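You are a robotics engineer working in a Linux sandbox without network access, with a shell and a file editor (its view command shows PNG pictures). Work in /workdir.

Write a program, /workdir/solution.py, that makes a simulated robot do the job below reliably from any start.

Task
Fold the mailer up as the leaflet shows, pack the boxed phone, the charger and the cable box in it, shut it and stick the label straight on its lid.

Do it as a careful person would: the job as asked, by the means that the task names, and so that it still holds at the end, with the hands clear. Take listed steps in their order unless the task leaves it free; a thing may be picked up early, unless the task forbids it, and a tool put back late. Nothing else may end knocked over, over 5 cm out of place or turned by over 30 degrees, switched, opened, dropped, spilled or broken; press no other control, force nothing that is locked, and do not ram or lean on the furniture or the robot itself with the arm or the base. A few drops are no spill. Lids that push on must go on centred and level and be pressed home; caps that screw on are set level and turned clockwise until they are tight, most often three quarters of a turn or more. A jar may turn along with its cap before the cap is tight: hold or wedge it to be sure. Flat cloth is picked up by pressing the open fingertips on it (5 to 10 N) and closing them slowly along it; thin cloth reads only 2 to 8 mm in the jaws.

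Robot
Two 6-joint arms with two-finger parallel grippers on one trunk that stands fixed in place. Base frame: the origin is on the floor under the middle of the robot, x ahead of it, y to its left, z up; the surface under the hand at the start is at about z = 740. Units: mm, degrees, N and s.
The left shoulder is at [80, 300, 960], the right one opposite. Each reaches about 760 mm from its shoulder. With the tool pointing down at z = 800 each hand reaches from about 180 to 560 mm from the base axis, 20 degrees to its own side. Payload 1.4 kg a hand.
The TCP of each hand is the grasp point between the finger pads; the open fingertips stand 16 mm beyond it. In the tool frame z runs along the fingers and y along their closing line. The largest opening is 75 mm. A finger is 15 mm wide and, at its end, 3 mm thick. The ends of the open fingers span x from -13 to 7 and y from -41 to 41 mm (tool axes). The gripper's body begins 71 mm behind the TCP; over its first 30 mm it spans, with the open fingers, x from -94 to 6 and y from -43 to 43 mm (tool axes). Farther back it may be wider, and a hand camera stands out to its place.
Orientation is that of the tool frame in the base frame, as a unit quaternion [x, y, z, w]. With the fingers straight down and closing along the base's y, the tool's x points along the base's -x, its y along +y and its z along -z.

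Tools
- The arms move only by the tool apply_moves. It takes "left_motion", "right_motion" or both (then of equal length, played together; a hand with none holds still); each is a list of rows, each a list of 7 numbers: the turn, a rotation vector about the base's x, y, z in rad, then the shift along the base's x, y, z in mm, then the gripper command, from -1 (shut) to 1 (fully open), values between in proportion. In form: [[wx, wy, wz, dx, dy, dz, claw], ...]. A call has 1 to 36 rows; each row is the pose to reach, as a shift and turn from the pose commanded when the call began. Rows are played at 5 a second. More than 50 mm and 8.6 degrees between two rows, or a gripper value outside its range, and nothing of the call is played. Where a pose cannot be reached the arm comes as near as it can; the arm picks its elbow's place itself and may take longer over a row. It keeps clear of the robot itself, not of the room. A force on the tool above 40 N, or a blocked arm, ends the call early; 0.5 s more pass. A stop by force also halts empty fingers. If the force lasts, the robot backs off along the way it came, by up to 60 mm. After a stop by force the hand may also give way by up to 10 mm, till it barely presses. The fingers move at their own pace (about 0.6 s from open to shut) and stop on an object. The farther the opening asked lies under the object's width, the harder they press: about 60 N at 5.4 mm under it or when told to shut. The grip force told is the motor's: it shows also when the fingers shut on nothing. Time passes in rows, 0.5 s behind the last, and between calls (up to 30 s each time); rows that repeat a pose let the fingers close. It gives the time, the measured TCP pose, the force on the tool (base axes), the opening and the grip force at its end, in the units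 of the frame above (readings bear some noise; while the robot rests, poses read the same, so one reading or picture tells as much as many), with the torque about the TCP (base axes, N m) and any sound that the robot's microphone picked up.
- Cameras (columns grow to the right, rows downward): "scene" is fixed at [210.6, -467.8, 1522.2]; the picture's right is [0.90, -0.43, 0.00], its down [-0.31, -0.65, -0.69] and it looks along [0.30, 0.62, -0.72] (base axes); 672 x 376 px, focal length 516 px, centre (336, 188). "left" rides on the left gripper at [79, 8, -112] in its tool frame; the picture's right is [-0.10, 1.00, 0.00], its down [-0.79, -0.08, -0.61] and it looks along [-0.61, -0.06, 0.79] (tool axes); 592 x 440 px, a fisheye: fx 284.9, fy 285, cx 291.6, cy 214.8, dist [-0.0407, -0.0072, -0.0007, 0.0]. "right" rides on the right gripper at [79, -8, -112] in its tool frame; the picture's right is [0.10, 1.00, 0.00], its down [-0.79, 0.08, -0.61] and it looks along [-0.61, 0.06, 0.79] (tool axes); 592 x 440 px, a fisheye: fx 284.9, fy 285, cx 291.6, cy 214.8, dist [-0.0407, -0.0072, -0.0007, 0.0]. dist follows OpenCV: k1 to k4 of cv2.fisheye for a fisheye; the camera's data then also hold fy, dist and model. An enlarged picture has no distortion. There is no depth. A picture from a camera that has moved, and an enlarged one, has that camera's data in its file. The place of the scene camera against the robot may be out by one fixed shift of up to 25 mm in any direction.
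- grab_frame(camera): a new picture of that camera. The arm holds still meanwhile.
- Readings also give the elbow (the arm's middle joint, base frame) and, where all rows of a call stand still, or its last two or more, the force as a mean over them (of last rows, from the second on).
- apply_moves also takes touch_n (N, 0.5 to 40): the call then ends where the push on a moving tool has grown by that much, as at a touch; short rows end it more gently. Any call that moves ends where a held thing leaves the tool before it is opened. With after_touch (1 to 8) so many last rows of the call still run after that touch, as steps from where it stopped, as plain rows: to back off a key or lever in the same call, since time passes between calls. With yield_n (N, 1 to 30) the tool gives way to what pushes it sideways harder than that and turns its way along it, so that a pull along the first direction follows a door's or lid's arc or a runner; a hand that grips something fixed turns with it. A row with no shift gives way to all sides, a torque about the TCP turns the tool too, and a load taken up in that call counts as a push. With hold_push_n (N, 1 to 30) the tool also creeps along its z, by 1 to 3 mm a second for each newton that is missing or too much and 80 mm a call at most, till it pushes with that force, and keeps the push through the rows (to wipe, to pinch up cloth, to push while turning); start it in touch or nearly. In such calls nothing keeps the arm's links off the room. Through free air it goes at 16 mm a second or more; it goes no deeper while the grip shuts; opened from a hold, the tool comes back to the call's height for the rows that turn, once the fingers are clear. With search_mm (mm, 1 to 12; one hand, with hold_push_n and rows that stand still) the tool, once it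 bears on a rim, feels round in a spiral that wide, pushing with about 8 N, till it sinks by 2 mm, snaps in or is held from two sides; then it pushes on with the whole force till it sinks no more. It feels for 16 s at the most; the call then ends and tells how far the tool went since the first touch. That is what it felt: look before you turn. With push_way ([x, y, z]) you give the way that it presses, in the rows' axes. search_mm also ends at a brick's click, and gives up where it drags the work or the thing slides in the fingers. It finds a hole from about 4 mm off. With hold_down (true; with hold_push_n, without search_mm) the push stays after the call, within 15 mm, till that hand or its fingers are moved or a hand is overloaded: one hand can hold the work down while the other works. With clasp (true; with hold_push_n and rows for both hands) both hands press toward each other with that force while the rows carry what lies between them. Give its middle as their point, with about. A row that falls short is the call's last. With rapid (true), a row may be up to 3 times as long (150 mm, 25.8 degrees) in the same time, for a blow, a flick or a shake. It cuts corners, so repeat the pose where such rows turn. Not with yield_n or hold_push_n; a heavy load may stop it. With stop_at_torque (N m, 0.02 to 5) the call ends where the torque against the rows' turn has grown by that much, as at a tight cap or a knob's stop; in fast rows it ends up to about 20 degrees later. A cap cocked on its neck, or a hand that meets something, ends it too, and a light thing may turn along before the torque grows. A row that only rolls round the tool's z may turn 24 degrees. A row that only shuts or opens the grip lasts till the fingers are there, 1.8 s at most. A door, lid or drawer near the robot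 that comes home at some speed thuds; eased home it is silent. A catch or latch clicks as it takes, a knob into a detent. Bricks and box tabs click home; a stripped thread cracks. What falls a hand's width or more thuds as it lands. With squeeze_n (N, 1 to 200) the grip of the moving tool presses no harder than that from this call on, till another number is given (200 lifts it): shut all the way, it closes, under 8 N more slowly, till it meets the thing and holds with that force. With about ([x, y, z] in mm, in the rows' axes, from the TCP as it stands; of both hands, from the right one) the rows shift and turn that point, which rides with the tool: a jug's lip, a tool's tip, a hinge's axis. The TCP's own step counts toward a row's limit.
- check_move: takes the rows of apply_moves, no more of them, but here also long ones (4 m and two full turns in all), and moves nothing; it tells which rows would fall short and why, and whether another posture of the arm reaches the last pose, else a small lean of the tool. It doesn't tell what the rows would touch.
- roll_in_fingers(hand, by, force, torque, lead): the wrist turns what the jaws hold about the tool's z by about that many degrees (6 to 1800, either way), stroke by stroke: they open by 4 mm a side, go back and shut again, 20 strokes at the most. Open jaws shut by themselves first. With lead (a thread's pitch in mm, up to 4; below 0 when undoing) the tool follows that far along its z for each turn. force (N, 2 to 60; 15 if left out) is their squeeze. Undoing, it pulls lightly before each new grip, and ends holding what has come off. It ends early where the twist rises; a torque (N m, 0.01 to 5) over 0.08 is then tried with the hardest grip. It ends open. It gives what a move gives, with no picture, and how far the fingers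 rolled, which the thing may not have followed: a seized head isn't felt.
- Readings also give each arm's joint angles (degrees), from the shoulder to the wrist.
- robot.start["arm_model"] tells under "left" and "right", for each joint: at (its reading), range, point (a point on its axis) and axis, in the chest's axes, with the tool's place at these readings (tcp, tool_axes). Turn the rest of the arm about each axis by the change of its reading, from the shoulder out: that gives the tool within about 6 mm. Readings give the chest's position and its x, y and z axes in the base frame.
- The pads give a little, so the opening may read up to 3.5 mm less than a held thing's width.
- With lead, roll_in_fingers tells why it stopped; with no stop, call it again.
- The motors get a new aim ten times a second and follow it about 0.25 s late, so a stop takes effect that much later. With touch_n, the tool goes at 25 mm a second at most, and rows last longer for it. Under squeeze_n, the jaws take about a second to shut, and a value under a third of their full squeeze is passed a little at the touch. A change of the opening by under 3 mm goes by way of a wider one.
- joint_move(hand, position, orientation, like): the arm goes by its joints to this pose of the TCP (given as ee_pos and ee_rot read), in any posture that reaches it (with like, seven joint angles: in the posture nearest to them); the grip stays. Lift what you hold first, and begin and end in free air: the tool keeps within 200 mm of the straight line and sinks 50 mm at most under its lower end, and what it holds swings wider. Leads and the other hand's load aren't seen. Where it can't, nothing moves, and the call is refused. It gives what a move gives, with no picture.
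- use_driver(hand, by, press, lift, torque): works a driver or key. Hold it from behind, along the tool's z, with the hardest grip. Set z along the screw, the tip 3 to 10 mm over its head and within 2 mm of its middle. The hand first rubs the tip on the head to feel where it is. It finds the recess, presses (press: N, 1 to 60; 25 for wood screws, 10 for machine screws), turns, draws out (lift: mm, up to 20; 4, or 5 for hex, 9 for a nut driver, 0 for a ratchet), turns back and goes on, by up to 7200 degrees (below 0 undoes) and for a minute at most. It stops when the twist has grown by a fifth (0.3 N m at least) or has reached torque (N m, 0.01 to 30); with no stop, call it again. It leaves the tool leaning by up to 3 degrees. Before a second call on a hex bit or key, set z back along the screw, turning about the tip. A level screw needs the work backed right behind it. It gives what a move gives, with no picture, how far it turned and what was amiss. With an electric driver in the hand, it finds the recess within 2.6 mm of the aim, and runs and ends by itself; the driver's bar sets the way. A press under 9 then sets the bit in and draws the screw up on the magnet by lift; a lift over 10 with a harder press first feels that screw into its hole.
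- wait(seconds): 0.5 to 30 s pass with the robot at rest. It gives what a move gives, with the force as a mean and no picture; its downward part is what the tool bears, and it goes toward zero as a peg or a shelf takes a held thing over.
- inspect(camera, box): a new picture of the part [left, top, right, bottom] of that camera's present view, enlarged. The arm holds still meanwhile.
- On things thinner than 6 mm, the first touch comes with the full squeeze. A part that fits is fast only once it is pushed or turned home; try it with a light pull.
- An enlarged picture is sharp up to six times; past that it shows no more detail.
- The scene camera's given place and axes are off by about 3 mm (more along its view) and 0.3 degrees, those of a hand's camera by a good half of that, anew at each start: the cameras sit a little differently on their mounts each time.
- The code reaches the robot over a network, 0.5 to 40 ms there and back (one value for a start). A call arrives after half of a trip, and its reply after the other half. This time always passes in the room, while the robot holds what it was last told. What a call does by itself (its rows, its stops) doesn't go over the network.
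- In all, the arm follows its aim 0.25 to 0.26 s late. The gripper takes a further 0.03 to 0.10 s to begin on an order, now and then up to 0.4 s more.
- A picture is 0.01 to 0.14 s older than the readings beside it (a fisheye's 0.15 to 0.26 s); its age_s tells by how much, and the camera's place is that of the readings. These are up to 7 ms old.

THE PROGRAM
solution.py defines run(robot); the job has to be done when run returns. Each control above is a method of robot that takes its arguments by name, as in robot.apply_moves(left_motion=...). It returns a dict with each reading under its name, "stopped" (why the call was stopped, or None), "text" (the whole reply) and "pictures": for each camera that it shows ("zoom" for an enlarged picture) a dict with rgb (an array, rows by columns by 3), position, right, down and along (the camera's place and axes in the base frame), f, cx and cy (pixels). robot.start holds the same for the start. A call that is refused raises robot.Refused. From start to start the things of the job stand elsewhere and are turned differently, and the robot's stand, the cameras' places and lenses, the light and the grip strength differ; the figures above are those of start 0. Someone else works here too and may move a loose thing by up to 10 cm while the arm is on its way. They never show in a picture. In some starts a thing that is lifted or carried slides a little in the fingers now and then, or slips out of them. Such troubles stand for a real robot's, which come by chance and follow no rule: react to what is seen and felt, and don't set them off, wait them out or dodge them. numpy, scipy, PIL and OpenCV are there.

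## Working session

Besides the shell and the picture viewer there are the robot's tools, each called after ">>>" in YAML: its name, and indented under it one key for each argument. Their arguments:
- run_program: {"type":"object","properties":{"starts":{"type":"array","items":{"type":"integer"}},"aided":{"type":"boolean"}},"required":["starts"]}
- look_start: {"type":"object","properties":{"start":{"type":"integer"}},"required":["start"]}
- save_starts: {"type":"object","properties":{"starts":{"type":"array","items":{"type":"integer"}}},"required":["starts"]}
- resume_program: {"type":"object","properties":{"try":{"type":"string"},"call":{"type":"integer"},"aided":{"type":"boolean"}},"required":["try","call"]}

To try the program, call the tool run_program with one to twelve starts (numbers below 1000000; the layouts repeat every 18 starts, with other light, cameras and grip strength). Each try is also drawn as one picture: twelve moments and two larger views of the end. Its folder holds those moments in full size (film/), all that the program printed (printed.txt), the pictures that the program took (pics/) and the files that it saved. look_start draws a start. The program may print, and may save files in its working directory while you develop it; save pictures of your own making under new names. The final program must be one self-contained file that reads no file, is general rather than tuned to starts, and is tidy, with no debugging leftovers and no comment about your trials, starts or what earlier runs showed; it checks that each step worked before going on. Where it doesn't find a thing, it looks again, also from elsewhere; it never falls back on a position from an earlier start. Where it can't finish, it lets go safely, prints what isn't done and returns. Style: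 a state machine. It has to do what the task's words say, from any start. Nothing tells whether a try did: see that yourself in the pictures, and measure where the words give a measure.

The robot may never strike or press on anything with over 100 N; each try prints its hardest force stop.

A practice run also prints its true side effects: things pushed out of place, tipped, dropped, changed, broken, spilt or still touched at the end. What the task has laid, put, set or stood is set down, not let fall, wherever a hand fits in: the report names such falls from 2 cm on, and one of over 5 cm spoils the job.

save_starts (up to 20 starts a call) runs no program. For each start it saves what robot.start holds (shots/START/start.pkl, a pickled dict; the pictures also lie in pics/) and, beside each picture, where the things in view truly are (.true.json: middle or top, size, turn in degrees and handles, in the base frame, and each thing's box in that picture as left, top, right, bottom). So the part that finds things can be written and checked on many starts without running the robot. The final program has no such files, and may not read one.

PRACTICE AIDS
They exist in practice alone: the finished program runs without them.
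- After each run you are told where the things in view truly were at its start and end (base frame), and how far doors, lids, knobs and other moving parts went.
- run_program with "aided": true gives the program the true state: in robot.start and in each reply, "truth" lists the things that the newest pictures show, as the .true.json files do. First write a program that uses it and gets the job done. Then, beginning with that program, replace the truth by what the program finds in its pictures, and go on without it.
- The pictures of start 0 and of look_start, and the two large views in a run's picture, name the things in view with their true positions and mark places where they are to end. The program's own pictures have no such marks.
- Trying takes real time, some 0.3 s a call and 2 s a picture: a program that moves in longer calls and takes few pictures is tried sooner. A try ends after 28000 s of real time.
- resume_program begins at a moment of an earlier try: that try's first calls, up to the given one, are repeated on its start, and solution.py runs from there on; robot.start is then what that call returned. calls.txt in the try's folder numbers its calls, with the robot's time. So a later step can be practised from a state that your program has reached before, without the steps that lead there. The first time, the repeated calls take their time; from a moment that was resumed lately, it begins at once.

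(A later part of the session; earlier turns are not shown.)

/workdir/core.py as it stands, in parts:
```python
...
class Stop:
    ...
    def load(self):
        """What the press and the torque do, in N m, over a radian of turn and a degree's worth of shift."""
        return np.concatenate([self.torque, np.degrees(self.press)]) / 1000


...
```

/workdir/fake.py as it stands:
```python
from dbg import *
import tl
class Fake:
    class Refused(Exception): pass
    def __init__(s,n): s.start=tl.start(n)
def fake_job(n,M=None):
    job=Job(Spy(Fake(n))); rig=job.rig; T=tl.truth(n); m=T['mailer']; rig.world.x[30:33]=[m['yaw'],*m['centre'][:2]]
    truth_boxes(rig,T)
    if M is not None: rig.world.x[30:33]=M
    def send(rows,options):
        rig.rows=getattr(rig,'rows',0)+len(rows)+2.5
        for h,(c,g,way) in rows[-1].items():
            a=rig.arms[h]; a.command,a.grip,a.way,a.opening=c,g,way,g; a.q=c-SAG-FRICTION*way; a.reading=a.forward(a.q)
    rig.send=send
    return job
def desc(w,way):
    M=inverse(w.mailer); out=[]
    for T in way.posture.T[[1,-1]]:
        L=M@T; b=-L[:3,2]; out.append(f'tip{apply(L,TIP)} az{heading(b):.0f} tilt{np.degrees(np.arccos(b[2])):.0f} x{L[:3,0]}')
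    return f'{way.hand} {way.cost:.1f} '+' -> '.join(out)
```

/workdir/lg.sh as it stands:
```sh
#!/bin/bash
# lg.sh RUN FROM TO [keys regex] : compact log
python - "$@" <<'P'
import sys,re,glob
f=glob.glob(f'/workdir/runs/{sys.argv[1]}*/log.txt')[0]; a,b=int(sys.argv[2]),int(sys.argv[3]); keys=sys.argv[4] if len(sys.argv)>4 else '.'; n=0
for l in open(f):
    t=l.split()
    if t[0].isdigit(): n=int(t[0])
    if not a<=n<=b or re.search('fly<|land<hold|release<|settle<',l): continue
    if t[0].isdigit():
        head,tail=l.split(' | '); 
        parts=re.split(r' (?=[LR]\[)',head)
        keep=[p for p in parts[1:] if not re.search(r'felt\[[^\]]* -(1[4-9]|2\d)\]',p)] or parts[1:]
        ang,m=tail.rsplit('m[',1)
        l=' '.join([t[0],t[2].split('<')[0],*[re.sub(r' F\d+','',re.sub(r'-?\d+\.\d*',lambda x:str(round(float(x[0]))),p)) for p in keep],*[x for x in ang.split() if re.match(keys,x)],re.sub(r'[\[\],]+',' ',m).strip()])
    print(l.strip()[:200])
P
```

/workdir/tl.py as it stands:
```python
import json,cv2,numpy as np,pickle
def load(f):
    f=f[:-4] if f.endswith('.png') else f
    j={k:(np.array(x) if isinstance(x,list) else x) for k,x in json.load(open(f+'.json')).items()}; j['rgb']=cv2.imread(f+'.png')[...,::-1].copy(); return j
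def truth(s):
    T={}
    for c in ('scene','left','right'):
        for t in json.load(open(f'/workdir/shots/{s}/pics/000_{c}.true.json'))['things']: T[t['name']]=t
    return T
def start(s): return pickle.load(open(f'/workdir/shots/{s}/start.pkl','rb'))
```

```bash
cd /workdir; ./lg.sh 060 222 330 'outer|top|inner|[fb]e[LR]=(1..|[1-7].$)' | grep -v -E "^fit|land|prise" | cut -c1-150
```

```text
222 hold R[27 -40 18] e[1 -2 1] felt[0 0 0] 373  -7 -93  0
227 raise_side L[-235 -26 2] e[1 -2 0 ] felt[0 0 0] innerL=12 373  -8 -93  0
228 braced L[-218 -27 1] e[-5 -3 -1] felt[3 0 -2] innerL=11 373  -8 -93  0
229 braced L[-213 -25 17] e[-7 -1 0] felt[5 0 -2] innerL=21 topL=5 373  -8 -93  0
230 braced L[-207 -25 27 ] e[-10 -1 0] felt[7 1 -4] innerL=28 topL=9 373  -8 -93  0
231 braced L[-181 -22 7] e[-1 2 1] felt[4 0 -1] innerL=39 topL=14 outerL=5 373  -8 -93  0
232 braced L[-162 -22 6] e[2 2 4] felt[5 0 -2] topL=14 innerL=56 outerL=6 373  -8 -93  0
233 braced L[-157 -20 23] e[3 4 7] felt[5 1 -1] topL=10 innerL=43 outerL=23 373  -8 -93  0
234 braced L[-141 -20 43] e[8 4 9] felt[4 0 -2] topL=3 innerL=26 outerL=48 373  -8 -93  0
235 braced L[-123 -21 54] e[10 3 6] felt[1 0 1] topL=2 innerL=26 outerL=69 373  -8 -93  0
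236 braced L[-107 -27 58 ] e[7 -3 4] felt[1 0 0] topL=2 innerL=26 outerL=85 373  -8 -93  0
237 braced L[-95 -26 56] e[5 -2 7] felt[5 1 -2] topL=2 innerL=26 outerL=96 feL=131 beL=115 373  -8 -93  0
238 braced L[-93 -26 57] e[-6 1 -5] felt[5 0 1] topL=2 innerL=26 outerL=97 feL=136 beL=122 373  -8 -93  0
239 braced L[-91 -23 63] e[-4 4 -1] felt[5 0 1] topL=3 innerL=26 outerL=98 feL=135 beL=123 373  -8 -93  0
240 braced L[-90 -23 65] e[-3 4 -1] felt[3 -1 2] topL=3 innerL=26 outerL=98 feL=133 beL=123 373  -8 -93  0
241 braced L[-88 -22 68] e[-1 4 -1] felt[2 -1 3] topL=4 innerL=26 outerL=98 feL=129 beL=122 373  -8 -93  0
242 braced L[-85 -22 73] e[2 4 1] felt[2 -1 3] innerL=28 topL=4 feL=121 outerL=97 beL=115 373  -8 -93  0
243 braced L[-84 -22 76] e[3 4 2] felt[1 -1 3] innerL=29 topL=4 feL=115 outerL=96 beL=110 373  -8 -93  0
244 braced L[-83 -23 79] e[4 4 2] felt[1 -1 2] innerL=29 topL=4 feL=110 outerL=95 beL=106 373  -8 -93  0
245 braced L[-75 -25 63] e[5 -2 -6] felt[-2 -1 -13] topL=47 innerL=48 feL=116 outerL=97 beL=113 373  -8 -93  0
249 tuck L[-74 -26 63] e[6 -2 -6] felt[-2 -1 -13] R[-47 19 76] e[-1 -1 1] felt[0 0 0] topL=48 innerL=44 feL=116 outerL=98 beL=115 373  -8 -93  0
250 tuck L[-72 -27 60] e[7 -4 -9] felt[-4 -1 -10] R[-55 18 53] e[0 -3 3] felt[-1 1 -1] innerL=74 topL=37 feL=101 outerL=93 beL=100 373  -8 -93  0
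251 tuck L[-88 -35 39 ] e[-9 -12 -30] felt[-4 -2 -3] R[-56 18 34] e[2 -2 -5 ] felt[0 0 -1] innerL=77 topL=39 outerL=88 374  47 -100  0
252 tuck L[-88 -35 39] e[-9 -12 -30] felt[-4 -2 -3] R[-72 20 27] e[-6 -1 2] felt[0 0 1] innerL=77 topL=39 outerL=87 374  47 -100  0
253 tuck L[-89 -35 39] e[-9 -12 -30] felt[-4 -2 -3] R[-88 22 27] e[-10 1 10] felt[-1 0 0] innerL=78 topL=39 outerL=88 374  47 -100  0
254 tuck L[-92 -34 37] e[-12 -11 -32] felt[-3 -2 -2] R[-96 26 28] e[-10 5 12] felt[-4 0 -1] innerL=81 topL=37 outerL=88 379  49 -98  2
255 tuck L[-92 -34 37] e[-13 -11 -32] felt[-3 -2 -2] R[-99 27 29] e[-12 6 12] felt[-7 0 0] innerL=83 topL=36 outerL=88 380  50 -97  2
256 tuck L[-92 -34 38] e[-13 -11 -32] felt[-3 -2 -2] R[-32 16 69] e[0 0 -1 ] felt[0 0 1] innerL=82 topL=36 outerL=88 380  51 -97  1
276 hold L[-11 -9 19] e[0 2 1] felt[0 0 -1] outerL=55 innerL=47 topL=26 382  52 -97  0
281 raise_side R[237 -36 2] e[1 -6 0] felt[0 0 0] innerR=11 outerL=55 382  52 -97  0
282 braced R[221 -27 0] e[8 2 -3] felt[-4 0 -2] innerR=8 outerL=55 382  52 -97  0
283 braced R[216 -26 17] e[10 3 0] felt[-7 -1 -3] innerR=18 topR=5 outerL=55 382  52 -97  0
284 braced R[211 -25 27] e[14 4 0] felt[-9 0 -5] innerR=24 topR=8 outerL=55 382  52 -97  0
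285 braced L[-11 -7 4] e[0 0 0] felt[1 0 4] R[218 -31 0] e[0 0 0] felt[2 0 4] innerR=7 topR=-2 outerL=54 382  55 -98  0
286 release L[-1 -8 77] e[-1 -1 -4] felt[0 0 2] innerR=8 innerL=47 383  57 -98  0
```

```bash
cd /workdir; for r in 050 051 052; do echo == $r; grep -E "(front|back)=1[2-9][0-9]" runs/${r}_start10/log.txt | cut -c1-250 | sed -E 's/ F[0-9]+//g; s/m\[.*//' | head -8; done; grep -h -i "sound\|click\|heard" runs/*/printed.txt | sort | uniq -c | head
```

```text
== 050
56 t110 braced<push L[-62.4 -45.7 142.3] e[-3.2 -6.1 -6.8] felt[2 0 -1] R[70.2 -21.9 -3.7] e[-0.6 -2. -4.1] felt[2 0 -13] | front=14 back=125 lid=7 
57 t111 settle<push L[-59.9 -41.2 148.5] e[-0.7 -1.6 -0.7] felt[2 0 0] R[70.2 -21.8 -3.7] e[-0.6 -1.9 -4.1] felt[2 0 -13] | front=14 back=124 lid=6 
71 t160 crimp L[-81.5 -28.5 -1.6] e[-3.4 -3. -1.6] felt[0 1 -19] R[7.1 -10.6 136.6] e[-0.4 -14.2 -3.9] felt[1 -4 -10] o4.2/36 | flap=-11 lid=-34 beL=-4 front=14 back=137 
72 t161 settle<crimp L[-81.4 -28.5 -1.6] e[-3.3 -3. -1.6] felt[0 1 -19] R[7.7 -7.3 137. ] e[0.2 -10.9 -3.5] felt[1 -3 -8] o4.0/36 | flap=-10 lid=-36 beL=-7 front=14 back=138 
73 t162 settle<crimp L[-81.4 -28.5 -1.6] e[-3.3 -3. -1.6] felt[0 1 -19] R[7.9 0.2 138.4] e[0.4 -3.4 -2.1] felt[2 -2 -8] o3.4/31 | flap=-7 lid=-40 beL=-7 front=14 back=138 
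== 051
87 t204 crimp L[-73.3 -15.5 -1. ] e[0.5 1.4 -0.7] felt[0 -1 -15] R[9. -37.6 122.7] e[0.3 -17.7 -6.4] felt[1 -4 -12] o4.4/38 | flap=-11 lid=-35 beL=-31 back=148 front=14 
88 t205 settle<crimp L[-73.4 -15.5 -0.9] e[0.4 1.3 -0.6] felt[0 0 -15] R[8.4 -23.9 128.7] e[-0.3 -4. -0.3] felt[1 -2 -9] o3.2/30 | flap=-6 lid=-40 beL=-30 back=147 front=14 
89 t206 settle<crimp L[-73.4 -15.5 -0.9] e[0.4 1.3 -0.6] felt[0 0 -15] R[8.3 -21.4 129.7] e[-0.4 -1.4 0.6] felt[0 -1 -10] o2.8/34 | flap=-5 lid=-40 beL=-28 back=146 front=14 
== 052
91 t220 braced<drive L[33.4 -34.1 43.1] e[0.5 12.1 3.2] felt[0 3 -3] R[74. -3.3 -6.1] e[2.5 -12.1 -5.9] felt[0 -3 -17] | front=121 back=77 lid=-17 
92 t222 braced<drive L[31.7 -32.8 32.7] e[-0.9 1.1 -1.2] felt[0 3 -3] R[74.4 -1.5 -5.3] e[2.9 -10.3 -5.1] felt[-1 -1 -17] | front=131 back=77 lid=-17 
93 t223 braced<drive L[36.2 -38.9 23.7] e[3.2 -14.6 -1.3] felt[0 3 -5] R[75. 0.9 -4.9] e[3.5 -7.9 -4.8] felt[-2 0 -18] | front=134 feR=-7 back=77 lid=-17 
94 t224 braced<drive L[36.1 -38.9 23.6] e[3.2 -14.5 -1.5] felt[-1 4 -6] R[75. -1.4 -5.6] e[3.5 -10.2 -5.4] felt[-1 -1 -17] | front=134 feR=-7 back=77 lid=-17 
```

```bash
cd /workdir; ls runs/060_start10/ runs/060_start10/pics v/ | head -80; python - <<'EOF'
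import json,glob
t=json.load(open(glob.glob('shots/10/*scene*.true.json')[0] if glob.glob('shots/10/*scene*.true.json') else glob.glob('shots/10/**/*.true.json',recursive=True)[0]))
t=t['things'] if isinstance(t,dict) else t
for x in t:
    if 'mailer' in x['name']: print({k:v for k,v in x.items() if k!='box'})
EOF
```

```text
runs/060_start10/:
calls.txt
film
film.png
fit_206.png
fit_219.png
fit_226.png
fit_248.png
fit_262.png
fit_273.png
fit_280.png
log.txt
look_218.pkl
look_259.pkl
look_272.pkl
pics
printed.txt
solution.py

runs/060_start10/pics:
250_left.json
250_left.png
263_left.json
263_left.png
264_left.json
264_left.png
272_left.json
272_left.png
295_right.json
295_right.png
305_zoom.json
305_zoom.png
306_left.json
306_left.png
310_right.json
310_right.png
320_right.json
320_right.png
321_right.json
321_right.png
329_right.json
329_right.png

v/:
a.png
a0.png
a1.png
b.png
lay0.png
lay1.png
{'name': 'mailer', 'centre': [359.0, -2.0, 741.0], 'size': [192.0, 115.0, 3.0], 'yaw': -91.0, 'tilt': 0, 'foot_top_z': [740.0, 743.0]}
{'name': 'mailer inside', 'top': [363.0, -2.0, 743.0], 'size': [148.0, 88.0], 'yaw': -91.0}
{'name': 'mailer right outer wall', 'centre': [357.0, -128.0, 741.0], 'moves': 'turns', 'axis': [-1.0, 0.02, 0.0], 'pivot': [358.0, -98.0, 741.0], 'now': -0.0, 'shut_open': [90.0, 0.0]}
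{'name': 'mailer left inner wall', 'centre': [363.0, 190.0, 741.0], 'handles': [[363.0, 211.0, 741.0]], 'moves': 'turns', 'axis': [1.0, -0.02, 0.0], 'pivot': [362.0, 161.0, 741.0], 'now': 0.0, 'shut_open': [90.0, 0.0]}
{'name': 'mailer right front ear', 'centre': [272.0, -118.0, 741.0], 'handles': [[275.0, -138.0, 741.0]], 'moves': 'turns', 'axis': [-1.0, 0.02, 0.0], 'pivot': [270.0, -93.0, 741.0], 'now': -0.0, 'shut_open': [90.0, 0.0]}
{'name': 'mailer right wall top', 'centre': [357.0, -160.0, 741.0], 'moves': 'turns', 'axis': [-1.0, 0.02, 0.0], 'pivot': [357.0, -157.0, 741.0], 'now': 0.0, 'shut_open': [90.0, 0.0]}
{'name': 'mailer left wall top', 'centre': [362.0, 157.0, 741.0], 'moves': 'turns', 'axis': [1.0, -0.02, 0.0], 'pivot': [362.0, 154.0, 741.0], 'now': 0.0, 'shut_open': [90.0, 0.0]}
{'name': 'mailer front wall', 'centre': [273.0, 0.0, 741.0], 'moves': 'turns', 'axis': [0.02, 1.0, 0.0], 'pivot': [302.0, -1.0, 741.0], 'now': 0.0, 'shut_open': [90.0, 0.0]}
{'name': 'mailer right inner wall', 'centre': [356.0, -193.0, 741.0], 'handles': [[356.0, -214.0, 741.0]], 'moves': 'turns', 'axis': [-1.0, 0.02, 0.0], 'pivot': [357.0, -164.0, 741.0], 'now': 0.0, 'shut_open': [90.0, 0.0]}
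{'name': 'mailer left outer wall', 'centre': [362.0, 124.0, 741.0], 'moves': 'turns', 'axis': [1.0, -0.02, 0.0], 'pivot': [361.0, 95.0, 741.0], 'now': -0.0, 'shut_open': [90.0, 0.0]}
{'name': 'mailer left front ear', 'centre': [276.0, 118.0, 741.0], 'handles': [[280.0, 138.0, 741.0]], 'moves': 'turns', 'axis': [1.0, -0.02, 0.0], 'pivot': [273.0, 93.0, 741.0], 'now': -0.0, 'shut_open': [90.0, 0.0]}
{'name': 'mailer right back ear', 'centre': [443.0, -121.0, 741.0], 'handles': [[439.0, -141.0, 741.0]], 'moves': 'turns', 'axis': [-1.0, 0.02, 0.0], 'pivot': [446.0, -96.0, 741.0], 'now': 0.0, 'shut_open': [90.0, 0.0]}
```

```bash
cd /workdir
cat runs/051_start10/solution.py; cat runs/052_start10/solution.py; cat runs/053_start10/solution.py; grep -v "^TEXT" runs/051_start10/printed.txt | cut -c1-200
```

```text
import sys; sys.path.insert(0,'/workdir')
from dbg import *
def run(robot):
    job,resumed=restore(robot); rig=job.rig; w=rig.world; f=job.folder; robot=rig.robot
    c,way,hold=f.two_handed(*f.crimp_plan(152)); print(c,desc(w,way)); f.hold(hold); rig.travel(way.hand,way.stops); refit(job,way.hand); f.crimp(way,9); f.release()
    report(job,'crimp',sync=True)
    do_push(job,'front',[('front',((-80,-116.3),(-20,-116.3)),148,14),('front',((80,-116.3),(20,-116.3)),148,14)],9)
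    report(job,'front',sync=True); checkpoint(job,'walls')
    if w.angles['front']<60: return
    for wall,t in (('back',1),('front',-1)):
      for s,e in ((1,'R'),(-1,'L')):
        n=wall+' ear'+e
        do_push(job,n,[(n,((146.3*s,72*t),(146.3*s,95*t)),141,14)],6)
        report(job,n,sync=True)
    checkpoint(job,'ears')
import sys; sys.path.insert(0,'/workdir')
from dbg import *
def run(robot):
    job,resumed=restore(robot); rig=job.rig; w=rig.world; f=job.folder; robot=rig.robot
    do_push(job,'front',[('front',((45,-116.3),(20,-116.3)),148,19)],9,hands=['left'])
    report(job,'front',sync=True); checkpoint(job,'walls')
    if w.angles['front']<60: return
    for s,e,h in ((1,'R','right'),(-1,'L','left')):
      for wall,t in (('back',1),('front',-1)):
        n=wall+' ear'+e
        do_push(job,n,[(n,((146.3*s,72*t),(146.3*s,95*t)),145,16)],6,hands=[h])
        report(job,n,sync=True)
    checkpoint(job,'ears')
    for s,e,h in ((-1,'L','left'),(1,'R','right')):
        if min(w.angles['front ear'+e],w.angles['back ear'+e])<55: continue
        do_push(job,'outer'+e,[('inner'+e,((218.8*s,-14),(218.8*s,14)),86,16,{'top'+e:7,'inner'+e:6})],1,hands=[h])
        report(job,'outer'+e,sync=True)
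        if w.angles['outer'+e]<20: continue
        do_roll(job,e,[h]); report(job,'roll'+e,sync=True)
    checkpoint(job,'sides')
import sys; sys.path.insert(0,'/workdir')
from dbg import *
def run(robot):
    job,resumed=restore(robot); rig=job.rig; w=rig.world; f=job.folder; robot=rig.robot
    do_push(job,'front',[('front',((-60,-116.3),(-20,-116.3)),91,16)],1,hands=['left'],keep=True)
    do_push(job,'back',[('back',((-93,90),(-93,108)),91,14)],1,hands=['left'])
    report(job,'nudge',('scene','left'),sync=True)
    for s,e,h in ((-1,'L','left'),(1,'R','right')):
        try: do_push(job,'outer'+e,[('inner'+e,((218.8*s,-14),(218.8*s,14)),86,16,{'top'+e:7,'inner'+e:6})],1,hands=[h])
        except Trouble as t: print(t); f.release(); continue
        report(job,'outer'+e,(h,),sync=True)
        do_roll(job,e,[h]); report(job,'roll'+e,('scene',h),sync=True)
        checkpoint(job,'side'+e)
3.2071649547561436 right 1.5 tip[ -9. 128. 171.] az-0 tilt30 x[ 0.9 -0. -0.5] -> tip[ 18. 106. 224.] az-0 tilt30 x[ 0.9 -0. -0.5]
crimp #94 true: front=14 beL=-13 back=82 lid=-17 [373, -6, 741, -93, 0] L[-75.4 -16.4  16.8] R[ 18.7 107.  228.1]
  mailer moved [-93.6 369.8 -12. ]
front 10.2 left 4.8 tip[ 38. -129. 2.] az-164 tilt32 x[-0.8 -0.1 -0.5] -> tip[ 38. -20. 27.] az-164 tilt32 x[-0.8 -0.1 -0.5] 
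  hold  tip[79. 5. 4.] az-17 tilt46 x[ 0.1 -0.9 -0.3]
front #107 true: front=54 beR=-13 back=82 lid=-17 [374, -5, 741, -93, 0] L[ 16.3 -87.7  81.5] R[83.  -2.5 16. ]
== CK walls call 108 t=291 cpu=34
```

```bash
cd /workdir; ls; wc -l src/*.py dbg.py fake.py dry.py
```

```text
__pycache__
build.sh
cal_fit.pkl
ck
core.py
dbg.py
dev.py
dry.py
dry2.py
fake.py
keepfit.py
kin.py
lg.sh
log.txt
mont.py
old
pics
runs
s_front.py
s_lift.py
s_ride.py
shots
sol_keep.py
solution.py
src
start0
t1.py
t10.py
t2.py
t3.py
t4.py
t5.py
t6.py
t7.py
t8.py
t9.py
tl.py
v
vis.py
  292 src/a_geom.py
   95 src/b_arm.py
  164 src/c_room.py
  279 src/d_world.py
  285 src/e_rig.py
  417 src/g_fold.py
    7 src/z_job.py
  158 dbg.py
   20 fake.py
   27 dry.py
 1744 total
```

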